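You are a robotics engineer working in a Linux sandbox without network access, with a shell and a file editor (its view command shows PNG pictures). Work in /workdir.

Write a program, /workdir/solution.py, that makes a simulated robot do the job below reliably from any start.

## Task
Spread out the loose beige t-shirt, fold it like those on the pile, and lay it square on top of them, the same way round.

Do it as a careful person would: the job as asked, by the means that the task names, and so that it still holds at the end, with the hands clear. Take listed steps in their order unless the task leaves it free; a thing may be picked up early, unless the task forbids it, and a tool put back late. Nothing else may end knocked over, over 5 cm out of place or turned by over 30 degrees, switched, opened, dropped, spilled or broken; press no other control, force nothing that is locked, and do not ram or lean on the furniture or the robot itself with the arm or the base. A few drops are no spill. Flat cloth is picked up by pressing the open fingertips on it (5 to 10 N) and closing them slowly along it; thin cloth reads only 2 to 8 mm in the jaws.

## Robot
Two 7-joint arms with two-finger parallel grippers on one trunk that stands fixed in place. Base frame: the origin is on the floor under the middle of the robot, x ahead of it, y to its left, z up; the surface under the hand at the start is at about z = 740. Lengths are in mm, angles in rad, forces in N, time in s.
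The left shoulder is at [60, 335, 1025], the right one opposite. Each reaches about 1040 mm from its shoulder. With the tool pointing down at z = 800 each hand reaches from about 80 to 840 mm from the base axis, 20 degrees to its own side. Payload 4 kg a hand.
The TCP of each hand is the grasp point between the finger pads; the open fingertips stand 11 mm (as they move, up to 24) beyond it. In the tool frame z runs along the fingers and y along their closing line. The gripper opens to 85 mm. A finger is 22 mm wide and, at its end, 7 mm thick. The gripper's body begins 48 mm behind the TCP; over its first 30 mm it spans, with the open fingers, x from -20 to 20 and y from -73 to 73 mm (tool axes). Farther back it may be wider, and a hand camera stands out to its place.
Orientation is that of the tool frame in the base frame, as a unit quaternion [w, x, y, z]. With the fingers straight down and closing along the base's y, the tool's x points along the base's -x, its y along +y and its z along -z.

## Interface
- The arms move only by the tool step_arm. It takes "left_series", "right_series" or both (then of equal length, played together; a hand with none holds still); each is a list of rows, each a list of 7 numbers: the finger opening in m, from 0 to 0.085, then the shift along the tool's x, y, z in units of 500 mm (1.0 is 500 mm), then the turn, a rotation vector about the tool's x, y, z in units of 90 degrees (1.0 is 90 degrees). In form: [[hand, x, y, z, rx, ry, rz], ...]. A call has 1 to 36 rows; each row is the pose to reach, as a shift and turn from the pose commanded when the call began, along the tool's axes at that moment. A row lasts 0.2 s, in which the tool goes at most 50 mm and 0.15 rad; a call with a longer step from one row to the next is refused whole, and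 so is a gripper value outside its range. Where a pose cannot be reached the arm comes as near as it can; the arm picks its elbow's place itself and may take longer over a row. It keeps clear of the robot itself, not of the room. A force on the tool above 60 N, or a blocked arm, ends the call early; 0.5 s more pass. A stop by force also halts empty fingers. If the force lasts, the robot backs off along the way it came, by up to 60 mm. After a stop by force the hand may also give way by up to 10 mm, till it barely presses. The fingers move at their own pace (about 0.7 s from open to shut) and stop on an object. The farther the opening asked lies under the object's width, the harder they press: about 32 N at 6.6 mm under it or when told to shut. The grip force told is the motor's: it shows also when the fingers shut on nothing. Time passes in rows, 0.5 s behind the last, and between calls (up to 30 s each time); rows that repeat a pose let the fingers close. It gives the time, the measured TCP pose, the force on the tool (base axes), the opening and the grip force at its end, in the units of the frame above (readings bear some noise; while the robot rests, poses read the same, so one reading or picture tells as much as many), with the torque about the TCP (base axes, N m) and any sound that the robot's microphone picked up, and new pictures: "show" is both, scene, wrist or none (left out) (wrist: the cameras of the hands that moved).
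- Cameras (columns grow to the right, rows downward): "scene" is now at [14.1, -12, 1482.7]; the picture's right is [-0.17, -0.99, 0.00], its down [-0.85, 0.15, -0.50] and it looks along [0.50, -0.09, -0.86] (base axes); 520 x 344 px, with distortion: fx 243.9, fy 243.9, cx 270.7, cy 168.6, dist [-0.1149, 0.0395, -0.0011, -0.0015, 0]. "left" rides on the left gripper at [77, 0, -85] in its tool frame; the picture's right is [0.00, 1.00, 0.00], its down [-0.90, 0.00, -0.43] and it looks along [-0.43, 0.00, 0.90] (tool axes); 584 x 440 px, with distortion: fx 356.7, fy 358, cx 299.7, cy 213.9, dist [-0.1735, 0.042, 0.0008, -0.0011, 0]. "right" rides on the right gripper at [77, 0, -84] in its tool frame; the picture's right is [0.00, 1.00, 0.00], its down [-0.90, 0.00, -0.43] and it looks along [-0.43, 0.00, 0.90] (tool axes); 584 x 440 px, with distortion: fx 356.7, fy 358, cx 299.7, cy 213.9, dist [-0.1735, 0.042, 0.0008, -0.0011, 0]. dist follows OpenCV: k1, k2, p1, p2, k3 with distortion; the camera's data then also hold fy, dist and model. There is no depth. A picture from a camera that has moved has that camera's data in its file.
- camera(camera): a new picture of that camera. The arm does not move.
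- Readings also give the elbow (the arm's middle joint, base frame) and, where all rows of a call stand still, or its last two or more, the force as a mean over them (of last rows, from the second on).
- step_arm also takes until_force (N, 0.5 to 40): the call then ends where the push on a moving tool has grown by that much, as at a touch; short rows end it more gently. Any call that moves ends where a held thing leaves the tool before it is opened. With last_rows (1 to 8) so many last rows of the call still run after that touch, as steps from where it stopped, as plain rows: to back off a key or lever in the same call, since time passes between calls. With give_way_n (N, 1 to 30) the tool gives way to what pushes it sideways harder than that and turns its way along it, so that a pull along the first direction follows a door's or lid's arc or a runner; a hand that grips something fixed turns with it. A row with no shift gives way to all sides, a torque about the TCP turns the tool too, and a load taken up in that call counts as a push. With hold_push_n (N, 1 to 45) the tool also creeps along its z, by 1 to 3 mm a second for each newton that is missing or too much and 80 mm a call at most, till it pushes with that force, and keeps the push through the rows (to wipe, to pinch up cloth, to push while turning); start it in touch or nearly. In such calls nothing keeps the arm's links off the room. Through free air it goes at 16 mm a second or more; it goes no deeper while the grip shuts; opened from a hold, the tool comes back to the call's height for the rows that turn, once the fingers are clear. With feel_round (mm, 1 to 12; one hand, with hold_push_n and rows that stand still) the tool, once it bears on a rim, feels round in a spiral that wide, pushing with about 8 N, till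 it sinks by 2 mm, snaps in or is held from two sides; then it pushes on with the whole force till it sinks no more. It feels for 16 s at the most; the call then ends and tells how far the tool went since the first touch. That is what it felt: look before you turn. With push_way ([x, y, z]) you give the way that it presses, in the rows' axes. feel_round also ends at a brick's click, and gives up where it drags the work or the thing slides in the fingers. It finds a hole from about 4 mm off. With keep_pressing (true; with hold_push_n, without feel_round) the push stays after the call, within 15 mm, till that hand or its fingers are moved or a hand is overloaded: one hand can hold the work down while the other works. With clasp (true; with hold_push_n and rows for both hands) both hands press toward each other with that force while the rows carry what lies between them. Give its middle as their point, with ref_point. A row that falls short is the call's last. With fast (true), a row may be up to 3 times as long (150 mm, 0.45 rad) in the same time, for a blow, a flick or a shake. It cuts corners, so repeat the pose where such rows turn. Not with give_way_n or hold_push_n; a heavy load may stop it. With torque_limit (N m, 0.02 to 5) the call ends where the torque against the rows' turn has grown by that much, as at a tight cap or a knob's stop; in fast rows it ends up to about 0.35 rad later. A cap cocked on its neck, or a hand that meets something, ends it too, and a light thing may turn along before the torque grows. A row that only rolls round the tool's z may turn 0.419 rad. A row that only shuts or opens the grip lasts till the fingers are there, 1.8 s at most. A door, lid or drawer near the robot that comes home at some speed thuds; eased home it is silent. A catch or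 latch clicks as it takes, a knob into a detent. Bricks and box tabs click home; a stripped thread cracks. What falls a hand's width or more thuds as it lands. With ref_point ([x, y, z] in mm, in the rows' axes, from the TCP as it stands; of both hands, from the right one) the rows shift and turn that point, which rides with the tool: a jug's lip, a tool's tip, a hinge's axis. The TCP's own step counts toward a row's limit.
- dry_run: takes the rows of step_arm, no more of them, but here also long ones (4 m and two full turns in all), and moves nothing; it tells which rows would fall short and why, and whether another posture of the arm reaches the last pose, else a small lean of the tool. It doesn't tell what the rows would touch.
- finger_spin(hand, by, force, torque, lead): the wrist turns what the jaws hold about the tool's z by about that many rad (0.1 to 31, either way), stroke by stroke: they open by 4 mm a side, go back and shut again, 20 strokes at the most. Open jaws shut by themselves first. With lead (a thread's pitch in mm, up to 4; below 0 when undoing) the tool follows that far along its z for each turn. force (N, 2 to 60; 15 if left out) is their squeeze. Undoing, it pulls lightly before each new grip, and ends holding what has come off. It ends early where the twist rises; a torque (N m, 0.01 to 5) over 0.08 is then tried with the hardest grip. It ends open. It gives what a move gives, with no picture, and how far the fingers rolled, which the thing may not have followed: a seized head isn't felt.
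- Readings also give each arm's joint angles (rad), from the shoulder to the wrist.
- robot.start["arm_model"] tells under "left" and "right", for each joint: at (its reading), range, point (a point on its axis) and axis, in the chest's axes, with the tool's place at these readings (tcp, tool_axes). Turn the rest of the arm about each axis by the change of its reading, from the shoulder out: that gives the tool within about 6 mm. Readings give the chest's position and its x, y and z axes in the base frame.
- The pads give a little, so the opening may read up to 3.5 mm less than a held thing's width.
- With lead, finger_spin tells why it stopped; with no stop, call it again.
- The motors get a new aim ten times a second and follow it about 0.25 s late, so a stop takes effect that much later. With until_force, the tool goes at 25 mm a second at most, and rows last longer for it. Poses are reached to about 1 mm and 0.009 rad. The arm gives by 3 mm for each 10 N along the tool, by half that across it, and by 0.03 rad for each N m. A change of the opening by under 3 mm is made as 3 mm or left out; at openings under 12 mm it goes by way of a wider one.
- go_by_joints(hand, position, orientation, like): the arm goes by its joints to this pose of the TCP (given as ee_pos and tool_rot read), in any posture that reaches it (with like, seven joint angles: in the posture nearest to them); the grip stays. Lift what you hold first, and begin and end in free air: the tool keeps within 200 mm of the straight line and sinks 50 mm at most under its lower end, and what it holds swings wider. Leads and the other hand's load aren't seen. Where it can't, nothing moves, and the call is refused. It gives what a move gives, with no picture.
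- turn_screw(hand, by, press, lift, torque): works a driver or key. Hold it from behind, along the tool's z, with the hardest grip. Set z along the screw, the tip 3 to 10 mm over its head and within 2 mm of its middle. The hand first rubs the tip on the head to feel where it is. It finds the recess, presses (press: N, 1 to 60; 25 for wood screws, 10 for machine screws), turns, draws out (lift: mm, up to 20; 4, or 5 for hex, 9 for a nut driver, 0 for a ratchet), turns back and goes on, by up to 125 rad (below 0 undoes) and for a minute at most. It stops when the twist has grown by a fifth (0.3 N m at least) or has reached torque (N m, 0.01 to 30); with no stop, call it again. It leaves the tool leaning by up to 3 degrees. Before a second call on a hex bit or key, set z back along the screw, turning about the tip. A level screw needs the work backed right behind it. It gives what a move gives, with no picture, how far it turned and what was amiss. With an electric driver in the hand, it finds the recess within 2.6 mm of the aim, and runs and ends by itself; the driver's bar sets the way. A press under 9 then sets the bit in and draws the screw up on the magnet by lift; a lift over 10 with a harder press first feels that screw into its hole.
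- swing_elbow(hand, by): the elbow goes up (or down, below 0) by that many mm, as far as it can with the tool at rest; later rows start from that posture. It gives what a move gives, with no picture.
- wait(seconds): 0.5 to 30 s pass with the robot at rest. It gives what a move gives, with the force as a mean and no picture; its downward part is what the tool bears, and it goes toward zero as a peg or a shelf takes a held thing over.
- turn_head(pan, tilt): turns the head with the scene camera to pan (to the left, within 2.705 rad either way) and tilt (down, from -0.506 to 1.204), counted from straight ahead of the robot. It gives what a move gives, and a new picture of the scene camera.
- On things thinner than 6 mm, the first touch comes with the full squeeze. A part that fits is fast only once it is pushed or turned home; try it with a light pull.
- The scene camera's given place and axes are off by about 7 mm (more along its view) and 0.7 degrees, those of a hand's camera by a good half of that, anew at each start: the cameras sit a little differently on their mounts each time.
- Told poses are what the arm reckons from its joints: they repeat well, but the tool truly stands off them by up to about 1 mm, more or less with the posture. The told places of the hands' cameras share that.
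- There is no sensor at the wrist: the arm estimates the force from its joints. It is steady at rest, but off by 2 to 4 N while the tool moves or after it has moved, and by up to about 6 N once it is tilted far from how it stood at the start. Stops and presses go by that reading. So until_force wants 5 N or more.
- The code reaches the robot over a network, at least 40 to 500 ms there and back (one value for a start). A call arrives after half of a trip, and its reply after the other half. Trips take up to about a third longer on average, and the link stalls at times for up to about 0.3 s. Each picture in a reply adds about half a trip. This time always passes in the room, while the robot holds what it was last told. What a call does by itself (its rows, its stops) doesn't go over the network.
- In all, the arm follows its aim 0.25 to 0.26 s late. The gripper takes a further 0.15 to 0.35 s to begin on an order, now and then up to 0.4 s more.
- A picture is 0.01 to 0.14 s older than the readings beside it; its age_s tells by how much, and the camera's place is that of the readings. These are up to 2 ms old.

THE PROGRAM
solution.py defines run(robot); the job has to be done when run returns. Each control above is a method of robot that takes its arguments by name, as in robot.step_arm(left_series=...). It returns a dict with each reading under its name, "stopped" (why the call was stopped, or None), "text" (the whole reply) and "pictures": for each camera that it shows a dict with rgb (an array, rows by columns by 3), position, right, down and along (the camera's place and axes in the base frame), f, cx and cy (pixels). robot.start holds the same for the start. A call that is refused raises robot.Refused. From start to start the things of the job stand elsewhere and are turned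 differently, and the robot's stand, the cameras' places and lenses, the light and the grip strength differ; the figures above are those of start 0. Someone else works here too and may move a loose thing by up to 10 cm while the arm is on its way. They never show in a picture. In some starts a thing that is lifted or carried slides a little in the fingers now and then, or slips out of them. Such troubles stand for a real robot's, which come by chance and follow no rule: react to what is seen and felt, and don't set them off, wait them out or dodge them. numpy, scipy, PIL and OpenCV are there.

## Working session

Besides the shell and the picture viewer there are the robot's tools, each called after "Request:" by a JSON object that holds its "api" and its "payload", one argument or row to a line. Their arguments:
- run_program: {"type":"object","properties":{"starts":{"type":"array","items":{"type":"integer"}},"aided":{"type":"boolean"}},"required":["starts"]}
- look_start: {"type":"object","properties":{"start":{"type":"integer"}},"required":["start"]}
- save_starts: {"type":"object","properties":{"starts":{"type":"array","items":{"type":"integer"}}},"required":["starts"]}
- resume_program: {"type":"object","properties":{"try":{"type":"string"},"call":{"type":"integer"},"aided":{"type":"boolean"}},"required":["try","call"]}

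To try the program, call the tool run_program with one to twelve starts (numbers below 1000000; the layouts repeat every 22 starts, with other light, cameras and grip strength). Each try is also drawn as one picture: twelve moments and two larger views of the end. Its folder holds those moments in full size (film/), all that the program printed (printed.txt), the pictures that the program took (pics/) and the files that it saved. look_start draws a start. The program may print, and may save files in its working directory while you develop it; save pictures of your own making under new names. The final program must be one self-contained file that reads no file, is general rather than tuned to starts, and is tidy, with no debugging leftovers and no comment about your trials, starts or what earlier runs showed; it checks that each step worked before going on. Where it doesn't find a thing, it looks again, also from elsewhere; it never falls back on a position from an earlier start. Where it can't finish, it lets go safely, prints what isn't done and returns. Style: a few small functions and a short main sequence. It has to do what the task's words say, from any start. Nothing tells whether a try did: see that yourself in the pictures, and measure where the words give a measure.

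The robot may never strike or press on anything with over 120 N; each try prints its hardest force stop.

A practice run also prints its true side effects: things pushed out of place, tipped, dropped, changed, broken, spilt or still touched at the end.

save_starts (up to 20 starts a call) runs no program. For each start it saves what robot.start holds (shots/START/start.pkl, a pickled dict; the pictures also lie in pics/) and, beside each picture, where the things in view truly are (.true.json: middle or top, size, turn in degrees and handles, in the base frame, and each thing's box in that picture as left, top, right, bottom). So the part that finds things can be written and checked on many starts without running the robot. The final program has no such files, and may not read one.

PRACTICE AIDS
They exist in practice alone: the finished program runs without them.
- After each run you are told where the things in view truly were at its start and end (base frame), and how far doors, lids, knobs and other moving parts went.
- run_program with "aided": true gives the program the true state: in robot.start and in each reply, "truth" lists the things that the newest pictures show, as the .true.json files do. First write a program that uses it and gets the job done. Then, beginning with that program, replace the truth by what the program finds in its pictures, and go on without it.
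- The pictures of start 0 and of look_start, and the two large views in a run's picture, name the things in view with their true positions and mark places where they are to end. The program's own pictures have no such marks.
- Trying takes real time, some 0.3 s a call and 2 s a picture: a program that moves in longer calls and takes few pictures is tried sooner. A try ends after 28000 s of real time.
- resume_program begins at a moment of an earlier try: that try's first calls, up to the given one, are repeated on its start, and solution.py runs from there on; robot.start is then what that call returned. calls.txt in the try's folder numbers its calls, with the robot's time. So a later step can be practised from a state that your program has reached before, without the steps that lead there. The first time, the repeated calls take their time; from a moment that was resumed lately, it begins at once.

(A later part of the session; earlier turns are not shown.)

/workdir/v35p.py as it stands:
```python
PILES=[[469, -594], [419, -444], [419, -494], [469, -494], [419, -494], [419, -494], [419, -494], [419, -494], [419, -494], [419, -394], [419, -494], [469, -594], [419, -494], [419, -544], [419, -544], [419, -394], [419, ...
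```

```bash
cd /workdir && wc -l p1.py p2.py && cat p2.py
```

```text
  294 p1.py
  528 p2.py
  822 total


# ---------------------------------------------------------------- the arms

UP = np.array([0, 0, 1.0])
HAND_LENGTH, WRIST_NEAREST, WRIST_FARTHEST = 310, 265, 708
ELBOW_UP = [0, 0.6, 0, 1.4, 0, 1.1, 0]


def swing(lean, toward):
    """The turn that swings hanging fingertips toward a heading."""
    return Rotation.from_rotvec(np.radians(lean) * np.r_[heading(toward - 90), 0])


def tool(yaw=180, lean=0, toward=0):
    """Fingers down with the camera facing yaw - 180, their tips then swung toward a heading."""
    return swing(lean, toward) * Rotation.from_euler('z', yaw, degrees=True) * Rotation.from_quat([0, 1, 0, 0])


def shoulder(hand):
    return np.array([60, 335 * SIDE[hand], 1025.0])


def within_reach(hand, place, attitude):
    """The attitude, tilted as little as is needed to bring the wrist within the arm's reach."""
    way, fingers = place - shoulder(hand), attitude.apply(UP)
    length = np.linalg.norm(way)
    angle = np.arccos(np.clip(fingers @ way / length, -1, 1))
    cosines = (length ** 2 + HAND_LENGTH ** 2 - np.square([WRIST_NEAREST, WRIST_FARTHEST])) / (2 * HAND_LENGTH * length)
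    axis = np.cross(fingers, way)
    excess = angle - np.clip(angle, *np.arccos(np.clip(cosines, -1, 1)))
    return Rotation.from_rotvec(excess * axis / np.linalg.norm(axis)) * attitude


def level(hand, spot, yaw, lean=0):
    """An attitude that reaches the spot with both fingertips equally low, leaning about as asked."""
    for angle in sorted(range(-60, 61, 2), key=lambda a: abs(a - lean)):
        attitude = tool(yaw, angle, yaw - 180)
        wrists = np.array([[*spot, TABLE + 30], [*spot, TABLE + 70]]) - HAND_LENGTH * attitude.apply(UP)
        reach = np.linalg.norm(wrists - shoulder(hand), axis=1)
        if WRIST_NEAREST + 5 < reach.min() and reach.max() < WRIST_FARTHEST - 8:
            return attitude
    return tool(yaw, lean, yaw - 180)


def rows_between(start, goal, step):
    """Poses for the hands, one row apart, along straight lines."""
    def apart(a, b):
        return max(max(np.linalg.norm(a[h][0] - b[h][0]) / step, (a[h][1].inv() * b[h][1]).magnitude() / 0.135)
                   for h in a)

    def pose(hand, share):
        (p0, q0), (p1, q1) = start[hand], goal[hand]
        place = p0 + share * (p1 - p0)
        return place, within_reach(hand, place, q0 * Rotation.from_rotvec(share * (q0.inv() * q1).as_rotvec()))

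    rows, share, stride = [{h: pose(h, 0) for h in start}], 0, 1 / np.ceil(max(1, apart(start, goal)))
    while share < 1 - 1e-9:
        for more in min(stride, 1 - share) * 0.7 ** np.arange(20):
            row = {h: pose(h, share + more) for h in start}
            if apart(rows[-1], row) <= 1.03:
                break
        rows.append(row)
        share += more
    return rows[1:]


class Arms:
    """Moves of one or both hands; a pose is (place of the TCP, attitude)."""

    def __init__(self, robot):
        self.robot, self.state = robot, robot.start
        self.gap = {h: float(np.clip(robot.start[h + '_finger_gap'], 0, 85)) for h in HANDS}

    def pose(self, hand):
        return np.array(self.state[hand + '_ee_pos'], float), Rotation.from_quat(np.roll(self.state[hand + '_tool_rot'], -1))

    def held(self):
        return np.array([self.state[h + '_finger_gap'] for h in HANDS])

    def call(self, series, **options):
        self.state = self.robot.step_arm(**{h + '_series': rows for h, rows in series.items()}, **options)
        if self.state['stopped']:
            raise Trouble(self.state['stopped'])

    def row(self, hand, place, attitude):
        p0, q0 = self.pose(hand)
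        shift, spin = q0.inv().apply(place - p0) / 500, (q0.inv() * attitude).as_rotvec() / (np.pi / 2)
        return [self.gap[hand] / 1000, *shift.tolist(), *spin.tolist()]

    def follow(self, paths, step=45, gap=None, rest=0, show='none', **options):
        """Lead the hands together through their lists of poses."""
        if gap is not None:
            self.gap.update(dict.fromkeys(paths, gap))
        stations = [{h: self.pose(h) for h in paths}]
        stations += [{h: (np.array(p, float), q) for h, (p, q) in zip(paths, poses)} for poses in zip(*paths.values())]
        rows = [row for a, b in zip(stations, stations[1:]) for row in rows_between(a, b, step)]
        rows += rows[-1:] * rest
        while rows:
            turned = [max((self.pose(h)[1].inv() * row[h][1]).magnitude() for h in paths) for row in rows[:36]]
            count = next((i for i, angle in enumerate(turned) if i and angle > 2.8), len(turned))
            now, rows = rows[:count], rows[count:]
            self.call({h: [self.row(h, *row[h]) for row in now] for h in paths}, show='none' if rows else show, **options)
            if any(np.linalg.norm((self.pose(h)[0] - now[-1][h][0])[:2]) > 25 for h in paths):
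                raise Trouble('a hand fell short of its goal')

    def go(self, poses, **options):
        self.follow({h: [pose] for h, pose in poses.items()}, **options)

    def shift(self, shifts, **options):
        """Lead the hands through lists of shifts from where they are."""
        self.follow({h: [(self.pose(h)[0] + s, self.pose(h)[1]) for s in path] for h, path in shifts.items()}, **options)

    def grip(self, hands, gap, rows=1, **options):
        self.gap.update(dict.fromkeys(hands, gap))
        self.call({h: [[gap / 1000, 0, 0, 0, 0, 0, 0]] * rows for h in hands}, show='none', **options)

    def hover(self, spots, gap, height=TABLE + 75, **options):
        """Bring the fingertips over spots, each given as (x and y, attitude)."""
        self.go({h: ([*(p - q.apply(8 * UP)[:2]), height], q) for h, (p, q) in spots.items()}, gap=gap, **options)

    def press(self, spots, gap, force, surface=TABLE):
        """Set the open fingertips on the cloth; returns the options that keep up the push."""
        dip = max(abs(q.apply([0, 0.4 * gap, 0])[2]) for _, q in spots.values())
        self.hover(spots, gap, surface + 31 + dip + 3 * (force < 5), step=15, rest=2)
        way = np.sum([self.pose(h)[1].inv().apply(-UP) for h in spots], 0)
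        offset = np.mean([self.state[h + '_force'][2] for h in spots])
        push = {'hold_push_n': float(np.clip(force + offset, 1, 14)), 'push_way': (way / np.linalg.norm(way)).tolist()}
        self.grip(spots, gap, rows=7 if force >= 5 else 3, **push)
        return push

    def pinch(self, spots, gap, inward, force=7, enough=3, sweep=0, aside=0):
        """Pinch up the cloth; a hand that gets too little of it tries again, farther inward and aside.

        With a sweep, the open fingers first slide that far inward, to scoop up an edge.
        """
        ways = {h: (inward - p) / np.linalg.norm(inward - p) for h, (p, _) in spots.items()}
        for least in (enough, 0.9 * enough, 1.5):
            push = self.press(spots, gap, force)
            if sweep:
                self.shift({h: [[*(sweep * ways[h]), 0]] for h in spots}, step=8, **push)
            if sweep or gap > 55:
                self.grip(spots, 28, rows=4, **push)
            try:
                self.grip(spots, 0, **push)
            except Trouble:                   # a fold that slips through the closing fingers ends the call
                self.grip(spots, 0, **push)
            missed = [h for h in spots if self.state[h + '_finger_gap'] < least]
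            if not missed:
                return
            self.release(missed, gap, 45)
            spots = {h: (p + (10 + sweep / 4) * ways[h] + aside, q) for h, (p, q) in spots.items() if h in missed}
            force = min(force + 2, 10)
            self.hover(spots, gap)
        raise Trouble('the fingers got no cloth')

    def release(self, hands, gap, rise=90):
        self.grip(hands, gap)
        self.shift({h: [rise * UP] for h in hands})

    def parked(self, hand):
        return np.array([560, 480 * SIDE[hand], 1120.0]), tool()

    def unfurl(self, hands):
        """Bring the arms, from whatever posture, out of the head's view with their elbows up."""
        for hand in sorted(hands, key=lambda h: -SIDE[h] * self.pose(h)[0][1]):
            place, attitude = self.parked(hand)
            self.state = self.robot.go_by_joints(hand=hand, position=place.tolist(), like=ELBOW_UP,
                                                 orientation=np.roll(attitude.as_quat(), 1).tolist())

    def park(self):
        """Take the hands up and out of the head's view, the nearer one first."""
        for hand in sorted(HANDS, key=lambda h: self.pose(h)[0][0]):
            place, attitude = self.pose(hand)
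            if np.linalg.norm(place - self.parked(hand)[0]) > 20:
                above = np.r_[place[:2], max(place[2], TABLE + 180)]
                for rising in (attitude, tool()):
                    with suppress(Trouble):
                        self.follow({hand: [(above, rising), self.parked(hand)]})
                        break
                self.unfurl([hand])

    def let_go(self):
        """Set down whatever cloth is held and take the hands away."""
        shut = [h for h in HANDS if self.gap[h] == 0]
        holding = [h for h in shut if self.state[h + '_finger_gap'] > 1]
        if holding:
            self.shift({h: [min(0, TABLE + 85 - self.pose(h)[0][2]) * UP] for h in holding})
        if shut:
            self.release(shut, 40, 60)
        self.park()


# ---------------------------------------------------------------- the workplace

class Bench:
    """What the cameras tell about the table, the pile and the loose shirt."""

    HEAD_POSES = ((0, 1.0), (-0.3, 1.0), (0.3, 1.0), (0, 0.8))

    def __init__(self, robot, arms):
        self.robot, self.arms = robot, arms
        self.errors = {name: np.zeros(6) for name in ('scene',) + HANDS}
        self.free = np.ones(GRID.shape[:2], bool)
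        self.shapes = list(SHAPES)

    def picture(self, camera):
        """The camera's picture in the latest reply."""
        picture = self.arms.state['pictures'][camera]
        placed = {k: np.array(picture[k], float) for k in ('position',) + AXES}
        return remounted(dict(picture, camera=camera, **placed), self.errors[camera])

    def looks(self, least):
        """Look with the head from one angle after another; yields the pieces of cloth where so many show."""
        self.arms.park()
        for pan, tilt in self.HEAD_POSES:
            self.arms.state = self.robot.turn_head(pan=pan, tilt=tilt)
            self.scene = self.picture('scene')
            rgb, self.seen = top_view(self.scene, CLOTH)
            patches = patches_in(cloth_in(rgb, self.seen) & self.free)
            if len(patches) >= least:
                self.patch = patches[0]
                yield patches
        raise Trouble('the shirt is not to be seen in a shape that I can work from')

    def disturbed(self):
        """Whether the shirt's edges, where the arms leave them in view, have shifted since the last full look."""
        now, before = (np.dstack(np.gradient(ndimage.gaussian_filter(c.astype(np.float32), 2)))
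                       for c in (cloth_in(*top_view(self.picture('scene'), CLOTH)), self.patch))
        match = cv2.matchTemplate(np.pad(now, ((60, 60), (60, 60), (0, 0))), before, cv2.TM_CCORR)
        return match[60, 60] < 0.8 * match.max()

    def true_up_cameras(self):
        """Make all cameras agree on the loose shirt's outline; if they can't, the hands look from another height."""
        for height in (340, 380, 310):
            place = GRID[next(self.looks(2))[0]].mean(0)
            pictures = []
            for ahead, twist in ((130, 0), (0, 90), (-40, 0)):
                self.arms.go({h: ([*(place + [ahead, 40 + 190 * SIDE[h]]), TABLE + height], tool(180 + twist * SIDE[h]))
                              for h in HANDS}, gap=0, show='wrist')
                pictures += [self.picture(h) for h in HANDS]
            self.arms.park()
            self.arms.state['pictures'] = self.robot.camera(camera='scene')['pictures']
            if not self.disturbed():
                with suppress(Trouble):
                    self.errors = mounting_errors(self.scene, pictures, place)
                    return
        raise Trouble('the cameras get no steady view of the shirt')

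    def survey(self):
        """Find the table's far edge and the pile."""
        loose, pile = (GRID[p].mean(0) for p in next(self.looks(2))[:2])
        self.far_edge = far_edge_of_table(self.scene, loose)
        self.top = height_of_top(self.scene, self.from_above(pile, TABLE + 30), pile)
        self.measure_pile(pile)

    def from_above(self, place, z):
        self.arms.go({'right': ([*(place - [62, 0]), z + 500], tool(180, 15))}, gap=0, show='wrist')
        return self.picture('right')

    def folded_shirt(self, place, z):
        """A folded shirt with its edges at height z, and its picture; the hand looks from up to three places."""
        for aside in ([0, 0], [40, 50], [-20, -50]):
            picture = self.from_above(place + aside, z + 7)
            with suppress(Trouble):
                shirt = Shirt(outline_near(picture, place, z), 'folded')
                if shirt.misfit < 15:
                    return shirt, picture
        raise Trouble('a folded shirt is not to be made out')

    def measure_pile(self, place):
        self.pile, _ = self.folded_shirt(place, self.top - 6)
        own = (GRID - self.pile.middle()) @ turn(self.pile.angle)
        self.free = (np.abs(own - [15, -25]) > self.pile.size() / 2 + 40).any(-1)

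    def shirt(self):
        """The loose shirt, in the shape that fits its outline best of those it may have by now."""
        for patches in self.looks(1):
            outline = outline_of(patches[0], self.seen & self.free)
            shirt = min((Shirt(outline, shape) for shape in self.shapes), key=lambda s: s.misfit + 3 * len(s.creases))
            if shirt.misfit < 25:
                self.shapes = self.shapes[max(0, self.shapes.index(shirt.shape) - 2):]
                return shirt

    def approach(self, spots, gap):
        """Hover over the spots, and make sure that nothing has been moved meanwhile."""
        self.arms.hover(spots, gap, show='scene')
        if self.disturbed():
            raise Trouble('the cloth has been moved')


# ---------------------------------------------------------------- the steps

def working_place(bench, shirt):
    """Where the neck should lie for the shirt to be spread out between the pile and the table's edges."""
    return np.array([bench.far_edge - (87 if 'hem' in shirt.creases else 45), bench.pile.middle()[1] + 495])


def slide(arms, bench, shirt):
    """Draw the shirt by its shoulders to the working place, square to the table."""
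    own = {'left': (-55, 185), 'right': (-50, -150)}
    spots = {h: (shirt.at(*own[h]), tool(180, 35)) for h in HANDS}
    goal = working_place(bench, shirt)
    goal[0] += np.clip(goal[0] - shirt.neck[0], 0, 8 if 'hem' in shirt.creases else 16)
    bench.approach(spots, 40)
    push = arms.press(spots, 40, 6)
    arms.shift({h: [[*(goal + own[h] - spots[h][0]), 0]] for h in HANDS}, step=20, **push)
    arms.shift({h: [70 * UP] for h in HANDS})


def turn_out_sleeve(arms, bench, shirt):
    """Take the sleeve that lies on the shirt by its cuff and lay it out to the side."""
    angle, cuff = shirt.angle, shirt.turned_over('sleeve', -162, -333)
    spots = {'right': (cuff, tool(angle + 166))}
    bench.approach(spots, 40)
    arms.pinch(spots, 40, shirt.turned_over('sleeve', -130, -230), force=4)
    end = np.r_[shirt.at(-141, -368), TABLE + 32]
    crest = (arms.pose('right')[0] + end) / 2 + 105 * UP
    arms.follow({'right': [(crest, tool(angle + 198, 15, 30)), (end, tool(angle + 231, 30, 30))]}, step=30)
    arms.grip(['right'], 40)
    arms.shift({'right': [[31, -25, 0], [31, -25, 70]]}, step=15)


def free_left_corner(arms, bench, shirt, yaw):
    """Draw the turned-up hem back till its left corner is off the sleeve, and take that corner."""
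    way = turn(yaw) @ [-125, 65]
    arms.shift({'left': [[*(0.15 * way), 20], [*way, 20]], 'right': [[*(0.15 * way), 40], [*way, 90]]}, step=20)
    arms.release(['left'], 40, 70)
    expected = shirt.turned_over('hem', HEM, HALF_WIDTH) + way + turn(yaw) @ [-20, -30]
    arms.hover({'left': (expected, tool(270 + yaw))}, 0, TABLE + 200, show='wrist')
    cloth = GRID[cloth_in(*top_view(bench.picture('left'), CLOTH))]
    cloth = cloth[np.linalg.norm(cloth - expected, axis=1) < 58]
    if not len(cloth):
        raise Trouble('the corner of the hem is not to be seen')
    corner = cloth[np.argmax(cloth @ heading(yaw + 68))] + turn(yaw) @ [-14, -13]
    spots = {'left': (corner, level('left', corner, 270 + yaw))}
    arms.hover(spots, 50)
    arms.pinch(spots, 50, corner + turn(yaw) @ [-100, -100])


def turn_down_hem(arms, bench, shirt):
    """Take both corners of the hem that lies up over the chest and lay it down toward the robot."""
    angle = shirt.angle
    yaw = angle + 2 * (shirt.creases['hem'][0] - 180)
    left, right = shirt.at(-328, 268), shirt.turned_over('hem', HEM + 22, -220)
    left += (shirt.edge(left, yaw + 90) - 10) * heading(yaw + 90)
    right += turn(yaw) @ [shirt.edge(right, yaw) - 18, 28 - shirt.edge(right - 10 * heading(yaw), yaw - 90)]
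    right[0] = min(right[0], bench.far_edge - 40)                  # keep the hand off the wall
    spots = {'left': (left, tool(270 + yaw)), 'right': (right, level('right', right, 180 + yaw, 40))}
    bench.approach(spots, 40)
    arms.pinch(spots, 40, shirt.at(-250, 50), enough=2.2)
    free_left_corner(arms, bench, shirt, yaw)
    paths = {}
    for hand, crest, height, yaws in (('left', (-410, 245), 235, (270 + yaw, 270 + angle)),
                                      ('right', (-305, -204), 345, (180 + yaw, 90 + angle))):
        start, attitude = arms.pose(hand)
        crest = np.r_[shirt.at(*crest), TABLE + height]
        end = np.r_[np.maximum(shirt.at(HEM + 15, 226 * SIDE[hand]), [172, -np.inf]), TABLE + 62]
        paths[hand] = [(start + 0.3 * (crest - start), attitude), (crest, tool(np.mean(yaws))), (end, tool(yaws[1]))]
    arms.follow(paths, step=38)
    arms.release(HANDS, 50, 130)
    arms.go({h: ([450, 400 * SIDE[h], 1050], tool(180 + 30 * SIDE[h])) for h in HANDS})


def fold_side(arms, bench, shirt):
    """Lift a side by its fold line till it hangs free, and lay it back under the body."""
    width = bench.pile.size()[1]
    if shirt.shape == 'flat':
        far = 'left' if shirt.neck[1] < 0 else 'right'
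        line, taper, beyond = width / 2 - 25, 4, max(25, abs(shirt.neck[1]))
    else:
        far, done = ('right', 'left') if 'left' in shirt.creases else ('left', 'right')
        line, taper, beyond = np.clip(width - 33 - shirt.creases[done][1], width / 2 - 32, width / 2 + 8), 8, 25
    side, near = SIDE[far], HANDS[far == 'left']
    ends = {far: (-45, line), near: (max(HEM + 60, 45 - shirt.creases['end'][1]), line - taper)}
    spots = {h: (shirt.at(x, side * y), 180 + shirt.angle, 35 * (h == far)) for h, (x, y) in ends.items()}
    spots = {h: (p, level(h, p, yaw, lean)) for h, (p, yaw, lean) in spots.items()}
    arms.hover({near: spots[near]}, 66, TABLE + 160)
    bench.approach(spots, 66)
    arms.pinch(spots, 66, shirt.at(-330, side * line))
    paths = {}
    for hand, lift, taut in ((far, 230, 9), (near, 135, -12)):
        stations = ((0, -0.15 * lift, 0.25 * lift), (0, -lift, lift), (0, -lift, 0.85 * lift),
                    (taut, 0, 10), (taut, beyond, 6))
        paths[hand] = [[*(turn(shirt.angle) @ [x, side * y]), z] for x, y, z in stations]
    arms.shift(paths, step=32)
    arms.release(HANDS, 25)


def scooping(hand, angle):
    """The attitude in which a hand's outer finger gets under a side edge."""
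    return tool(180 + angle, 25, angle - 90 * SIDE[hand])


def scoop(arms, bench, shirt, x, **options):
    """Take the shirt by both side edges, with all its layers, at that distance along it."""
    spots = {h: (shirt.at(x, SIDE[h] * (shirt.side(h, x) - 10)), scooping(h, shirt.angle)) for h in HANDS}
    bench.approach(spots, 50)
    arms.pinch(spots, 50, (spots['left'][0] + spots['right'][0]) / 2, force=6, **options)


def comb_out(arms, angle):
    """Let go of the side edges, and stroke them flat on the way out."""
    arms.grip(HANDS, 30)
    arms.shift({h: [[*(out * heading(angle + 90 * SIDE[h])), up] for out, up in ((35, 5), (60, 60))] for h in HANDS}, step=15)


def fold_in_half(arms, bench, shirt):
    """Lift the strip across its middle, in line with its ends, and draw it back over its lower half."""
    scoop(arms, bench, shirt, PEAK - bench.pile.size()[0] + 9, sweep=5, enough=1.8)
    held = np.array([SIDE[h] * shirt.own(arms.pose(h)[0][:2])[1] for h in HANDS])
    straight = np.array([(shirt.side(h, -60) + shirt.side(h, HEM + 75)) / 2 - 18 for h in HANDS])
    taut = straight - held + max(0, 13 - np.sum(straight - held)) / 2
    stations = ((30, 55), (240, 185), (230, 170), (20, 140), (-150, 100), (-235, 26), (-260, 18))
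    arms.shift({h: [[*(turn(shirt.angle) @ [x, SIDE[h] * y]), z] for x, z in stations] for h, y in zip(HANDS, taut)}, step=35)
    comb_out(arms, shirt.angle)


def lay_on_pile(arms, bench, shirt):
    """Scoop the folded shirt up below its shoulders, hem included, and lay it on the pile from its near edge on."""
    bench.measure_pile(bench.pile.middle())
    pile, top = bench.pile, bench.top
    shirt, picture = bench.folded_shirt(shirt.middle(), TABLE + 12)
    bench.chest = chest_markings(picture, TABLE + 18, shirt)
    length = shirt.creases['end'][1]
    x = np.clip(-HEM - 2 * length - 76, -108, -70)
    scoop(arms, bench, shirt, x, sweep=22, enough=6.8, aside=-16 * heading(shirt.angle))
    own = {h: (arms.pose(h)[0][:2] - shirt.middle()) @ turn(shirt.angle) + [0, 8 * SIDE[h]] for h in HANDS}

    def carry(over, stations):
        """A station is: how far short of its place over that shirt a hand is, how high, and how far it tips the collar up."""
        arms.follow({h: [([*(over.middle() + turn(over.angle) @ (own[h] - [back, 0])), z],
                          swing(tip, over.angle) * scooping(h, over.angle))
                         for back, z, tip in stations(own[h][0] + shirt.size()[0] / 2)] for h in HANDS}, step=28)

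    def lifting(hang):
        return [(15, TABLE + 70, 10), (0.6 * hang, TABLE + 20 + 0.85 * hang, 30), (0.7 * hang, top + 100 + hang, 38)]

    def laying(hang, z=top):
        return [(hang - 4, z + 100 + hang, 38), (hang - 4, z + 17 + hang, 38),
                (0.5 * hang + 14, z + 20 + 0.7 * hang, 38), (27, z + 97, 38), (11, z + 47, 23)]

    taken = arms.held()
    carry(shirt, lifting)
    if (arms.held() < 0.62 * taken).any():
        carry(shirt, lambda hang: laying(hang, TABLE)[2:])
        raise Trouble('a hand has lost some of the layers')
    carry(pile, laying)
    comb_out(arms, pile.angle)


def tug(arms, bench, spot, way):
    """Press on the shirt on the pile and draw it a little way; both are given in the pile's axes."""
    pile = bench.pile
    spot = pile.middle() + turn(pile.angle) @ spot
    spots = {'right': (spot, level('right', spot, 180 + pile.angle))}
    arms.hover(spots, 44, bench.top + 110)
    push = arms.press(spots, 44, 6, bench.top + 18)
    arms.shift({'right': [[*(turn(pile.angle) @ way), 0]]}, step=6, **push)
    arms.release(['right'], 49, 70)


def square_up(arms, bench, tolerance):
    """Look from above, and draw the chest sideways till it lies over the middle of the pile."""
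    for _ in range(3):
        picture = bench.from_above(bench.pile.middle(), bench.top + 20)
        off = offset_of(bench.chest, chest_markings(picture, bench.top + 30, bench.pile, margin=60))[1]
        if abs(off) <= tolerance:
            return
        tug(arms, bench, [70, -50 * np.sign(off)], [0, -np.sign(off) * min(abs(off) + 7, 35)])


def smooth_out(arms, bench):
    """Square the shirt up, and tug each corner toward its end of the pile to take out the slack."""
    arms.park()
    square_up(arms, bench, 9)
    for end, side in ((-1, 1), (-1, -1), (1, -1), (1, 1)):
        tug(arms, bench, [end * (bench.pile.size()[0] / 2 - 56), side * 85], [24 * end, -3 * end * side])
    square_up(arms, bench, 15)


def check_pile(arms, bench):
    """Look from above whether the shirt lies within the edges of the pile."""
    pile = bench.pile
    outline = outline_near(bench.from_above(pile.middle(), bench.top + 20), pile.middle(), bench.top + 20)
    overhang = (np.abs((outline - pile.middle()) @ turn(pile.angle)) - pile.size() / 2).max()
    if overhang > 28:
        raise Trouble(f'the shirt is on the pile, but stands out by {overhang:.0f} mm')


def next_step(bench, shirt):
    if shirt.shape in ('heaped', 'hem up', 'sleeve in', 'flat'):
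        off = np.r_[shirt.neck - working_place(bench, shirt), shirt.angle]
        if (np.abs(off) > np.array([22, 35, 5]) * (2 if shirt.shape == 'hem up' else 1)).any():
            return slide
    return {'heaped': turn_out_sleeve, 'sleeve in': turn_out_sleeve, 'hem up': turn_down_hem, 'flat': fold_side,
            'left folded': fold_side, 'right folded': fold_side, 'strip': fold_in_half, 'folded': lay_on_pile}[shirt.shape]


def fold_and_pile(arms, bench):
    """Look at the shirt and do what its shape calls for, till it is on the pile."""
    for _ in range(16):
        shirt = bench.shirt()
        step = next_step(bench, shirt)
        try:
            step(arms, bench, shirt)
            if step is lay_on_pile:
                return
        except Trouble as trouble:
            print(f'{step.__name__}: {trouble}; looking again')
            arms.let_go()
    raise Trouble(f'the shirt is still on the table ({shirt.shape})')


def run(robot):
    arms = Arms(robot)
    bench = Bench(robot, arms)
    try:
        arms.unfurl(HANDS)
        bench.true_up_cameras()
        bench.survey()
        fold_and_pile(arms, bench)
        smooth_out(arms, bench)
        check_pile(arms, bench)
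    except (Trouble, robot.Refused) as trouble:
        print(f'Not done: {trouble}')
    with suppress(Trouble, robot.Refused):
        arms.let_go()
```

```bash
cd /workdir && cat x7.py; cat cfg.txt; cat dbg.py; cat ed.py; cat v42.py
```

```text
# ---- experiment: the carry in free air
import time as _tm
class Box:
    def __init__(s,m,a): s.m=np.array(m,float); s.angle=a
    def middle(s): return s.m
TOP=766
def variant(name,hang,S,Pl):
    L=[(S,15,TABLE+70,10),(S,.6*hang,TABLE+20+.85*hang,30),(S,.7*hang,TOP+100+hang,38)]
    T=[(Pl,hang-4,TOP+100+hang,38),(Pl,hang-4,TOP+17+hang,38),(Pl,.5*hang+14,TOP+20+.7*hang,38)]
    if name in 'BC': L[2]=(S,.25*hang,TOP+100+hang,38)
    if name=='C': T=[(Box((S.m+Pl.m)/2,0),.25*hang,TOP+100+hang,38)]+T
    if name=='D': L[1]=(S,.35*hang,TABLE+20+.75*hang,30); L[2]=(S,0,TOP+100+hang,38)
    return L,T
def run(robot):
    arms=Arms(robot); log=open('log.txt','w'); p=np.array([t for t in robot.start['truth'] if 'own_corners' in t][0]['neck'][:2])
    cfg=eval(open('/workdir/cfg.txt').read()); key=min(cfg,key=lambda k:np.linalg.norm(p-k)); name,seed,count=cfg[key]
    rng=np.random.default_rng(seed); J=lambda:' '.join(str(np.round(arms.state[h+'_joint angles'],1).tolist()).replace(',','') for h in HANDS)
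    for i in range(count):
        pile=[(419,-444),(419,-394),(419,-494),(419,-544),(469,-594),(469,-494)][rng.integers(6)]
        m=(pile[0]+rng.uniform(-30,25),pile[1]+rng.uniform(445,535)); a=rng.uniform(-10,10); x=rng.uniform(60,95)
        if i==0 and seed==0: pile,m,a,x=(419,-444),(399,57),-7.6,98
        S,Pl=Box(m,a),Box(np.add(pile,2),.6); hang=x+183; own={h:np.array([x,122*SIDE[h]]) for h in HANDS}
        def path(st): return {h:[([*(o.middle()+turn(o.angle)@(own[h]-[b,0])),z],swing(t,o.angle)*scooping(h,o.angle)) for o,b,z,t in st] for h in HANDS}
        out=f'{name} {seed} {i} pile {pile} shirt {np.round(m).astype(int).tolist()} {a:.0f} hang {hang:.0f}'
        try:
            arms.go({'right':([*(S.m-[62,0]),TABLE+519],tool(180,15))},gap=0)
            arms.follow(path([(S,0,TABLE+75,0)]))
            for st in variant(name,hang,S,Pl):
                t0=arms.state['t']; P=path(st); res='ok'
                try: arms.follow(P,step=28)
                except Trouble as e: res='FAIL '+str(e)
                err=[round(np.linalg.norm(arms.pose(h)[0]-P[h][-1][0])) for h in HANDS]
                out+=f" | {res} {err} dt {arms.state['t']-t0:.1f} {J()}"
                extra=[l for l in arms.state['text'].split('\n') if ':' not in l[:22] or 'short' in l or 'row' in l]
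                if res!='ok' or any('row' in l for l in extra): out+=f" at {[np.round(arms.pose(h)[0]).tolist() for h in HANDS]} {extra}"
                if res!='ok': break
            print(out,file=log,flush=True)
            arms.park()
        except (Trouble,robot.Refused) as e: print(out,'OUTER',e,file=log,flush=True); arms.unfurl(HANDS)
_r=run
def run(robot):
    a=Arms(robot); a.unfurl(HANDS); robot.start.update({k:v for k,v in a.state.items() if k!='truth'}); _r(robot)
{(656, -93): ('A', 0, 10), (643, 45): ('B', 0, 10), (658, 11): ('C', 0, 10), (691, -23): ('D', 0, 10), (701, -38): ('A', 1, 10), (612, 13): ('B', 1, 10), (670, -5): ('C', 1, 10), (626, -42): ('D', 1, 10), (650, 114): ('A', 2, 10), (655, -145): ('B', 2, 10), (699, -63): ('C', 2, 10), (674, 134): ('D', 2, 10)}

# ---- practice logging
import pickle as _pk, time as _tm, sys as _sys, traceback as _tb
_LOG=open('log.txt','w'); _PICS=[]
np.set_printoptions(precision=1,suppress=True,linewidth=200)
def _log(*a): print(*a,file=_LOG,flush=True)
def _who():
    f=_sys._getframe(2); n=[]
    while f and f.f_code.co_name not in('run','_main'): n.append(f.f_code.co_name); f=f.f_back
    n=[x for x in n if x not in('call','follow','go','<dictcomp>','<genexpr>','<listcomp>','_shirt','_follow','fold_and_pile')][::-1]; return '.'.join(n)
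class _Robot:
    def __init__(s,r): s._r=r; s.start=r.start; s.Refused=r.Refused; s.n=0
    def __getattr__(s,name):
        def f(**kw):
            t0=_tm.time(); tag=_who()
            try: o=getattr(s._r,name)(**kw)
            except s.Refused as e: _log('REFUSED',tag,e); raise
            s.n+=1
            if 'left_ee_pos' in o:
                keep=[l for l in o['text'].split('\n') if 'reach' in l or 'short' in l or 'slid' in l or 'sound' in l]
                _log(f"[{s.n}] {tag} t={o['t']} real={_tm.time()-t0:.0f}",*[f"{h[0]}:{np.round(o[h+'_ee_pos']).astype(int).tolist()} F{np.round(o[h+'_force']).astype(int).tolist()} g{o[h+'_finger_gap']} J{np.round(o.get(h+'_joint angles',[0]*7),1)[[0,2,4,6]].tolist()}" for h in HANDS],o['stopped'] or '',*keep)
            if o.get('pictures'): _PICS.append({'t':o.get('t'),'pictures':o['pictures'],'truth':o.get('truth'),'tag':tag,'n':s.n})
            return o
        return f
_oshirt=Bench.shirt
def _shirt(b):
    s=_oshirt(b); _PICS[-1]['tag']=s.shape; _PICS[-1]['errors']=b.errors
    _log('SEE',s.shape,round(s.misfit,1),s.neck,round(s.angle,1),{k:round(float(v[1])) for k,v in s.creases.items()},'far',b.far_edge,'top',b.top,'pile',b.pile.middle(),b.pile.size(),round(b.pile.angle,1))
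    for t in _PICS[-1]['truth'] or []:
        if 'own_corners' in t: _log('   truth',np.int_(t['own_corners']).tolist(),t['neck'],t['lies_open'],t['top_z'])
    return s
Bench.shirt=_shirt
_ofollow=Arms.follow
def _follow(a,paths,**o):
    if _sys._getframe(1).f_code.co_name=='carry': o['show']='scene'
    _ofollow(a,paths,**o)
Arms.follow=_follow
_osm=smooth_out
def smooth_out(arms,bench):
    arms.park(); bench.from_above(bench.pile.middle(), bench.top+20); _PICS[-1]['tag']='end'; _osm(arms,bench)
_main=run
def run(robot):
    try: _main(_Robot(robot))
    except Exception: _log('CRASH',_tb.format_exc())
    finally: _pk.dump(_PICS,open('log.pkl','wb'))
class F:
    def __init__(s,n): s.n=n; s.s=open(n).read()
    def rep(s,a,b):
        assert s.s.count(a)==1,(s.s.count(a),a); s.s=s.s.replace(a,b); open(s.n,'w').write(s.s)
    def between(s,a,b,new): i=s.s.index(a); s.rep(s.s[i:s.s.index(b,i)],new)
# end pictures and edges against the pile's true box, for runs without a log
import sys,glob,cv2,numpy as np,rp
from p1 import *
import p1 as P
from lib import ortho,save
from v35p import PILES
from multiprocessing import Pool
rel=(-230,230,-200,200); res=1.25
def one(r):
    k=int(r.split('start')[-1]); c=np.array(PILES[k%22],float); N=rp.names(r,'right')
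    if len(N)<8: return None
    E=rp.errors(r,P); get=lambda n:remounted(rp.pic(r,n),E['right'])
    T=get(N[7]); s=Shirt(outline_near(T,T['position'][:2],TABLE+12),'folded'); o=s.own(s.outline); before=np.ptp(o,axis=0)
    F=get(N[-1]); o=(outline_near(F,c,790)-c)@turn(1)
    mid=o[np.abs(o[:,1])<100]; band=o[np.abs(o[:,0]+10)<140]
    v=[-np.median(mid[mid[:,0]<0,0])-186,-o[:,0].min()-186,o[:,0].max()-186,np.median(o[(np.abs(o[:,1])<35)&(o[:,0]>0),0])-165,np.median(band[band[:,1]>0,1])-143,-np.median(band[band[:,1]<0,1])-143,o[:,1].max()-143,-o[:,1].min()-143,*np.ptp(o,axis=0),*before]
    box=(c[0]+rel[0],c[0]+rel[1],c[1]+rel[2],c[1]+rel[3]); im=np.ascontiguousarray(ortho(F,795,box,res)[0])
    cv2.rectangle(im,(int((rel[3]-143)/res),int((rel[1]-186)/res)),(int((rel[3]+143)/res),int((rel[1]+186)/res)),(0,255,0))
    cv2.putText(im,f"{k}",(5,22),0,.6,(255,0,0),2)
    return k,v,im
if __name__=='__main__':
    R=[x for x in Pool(2).map(one,[r for g in sys.argv[1:] for r in sorted(glob.glob(f'runs/{int(g):03d}_start*'))]) if x]
    for k,v,_ in R: print(k,'near %4.0f (max %4.0f) peak %4.0f neck %4.0f | left %4.0f right %4.0f | max l %4.0f r %4.0f | size %4.0f %4.0f  table %4.0f %4.0f'%tuple(v))
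    print('median',np.median([x[1] for x in R],0).round()); ims=[x[2] for x in R]
    while len(ims)%4: ims.append(ims[0]*0)
    save('pics/s.png',np.vstack([np.hstack(ims[i:i+4]) for i in range(0,len(ims),4)]))
```

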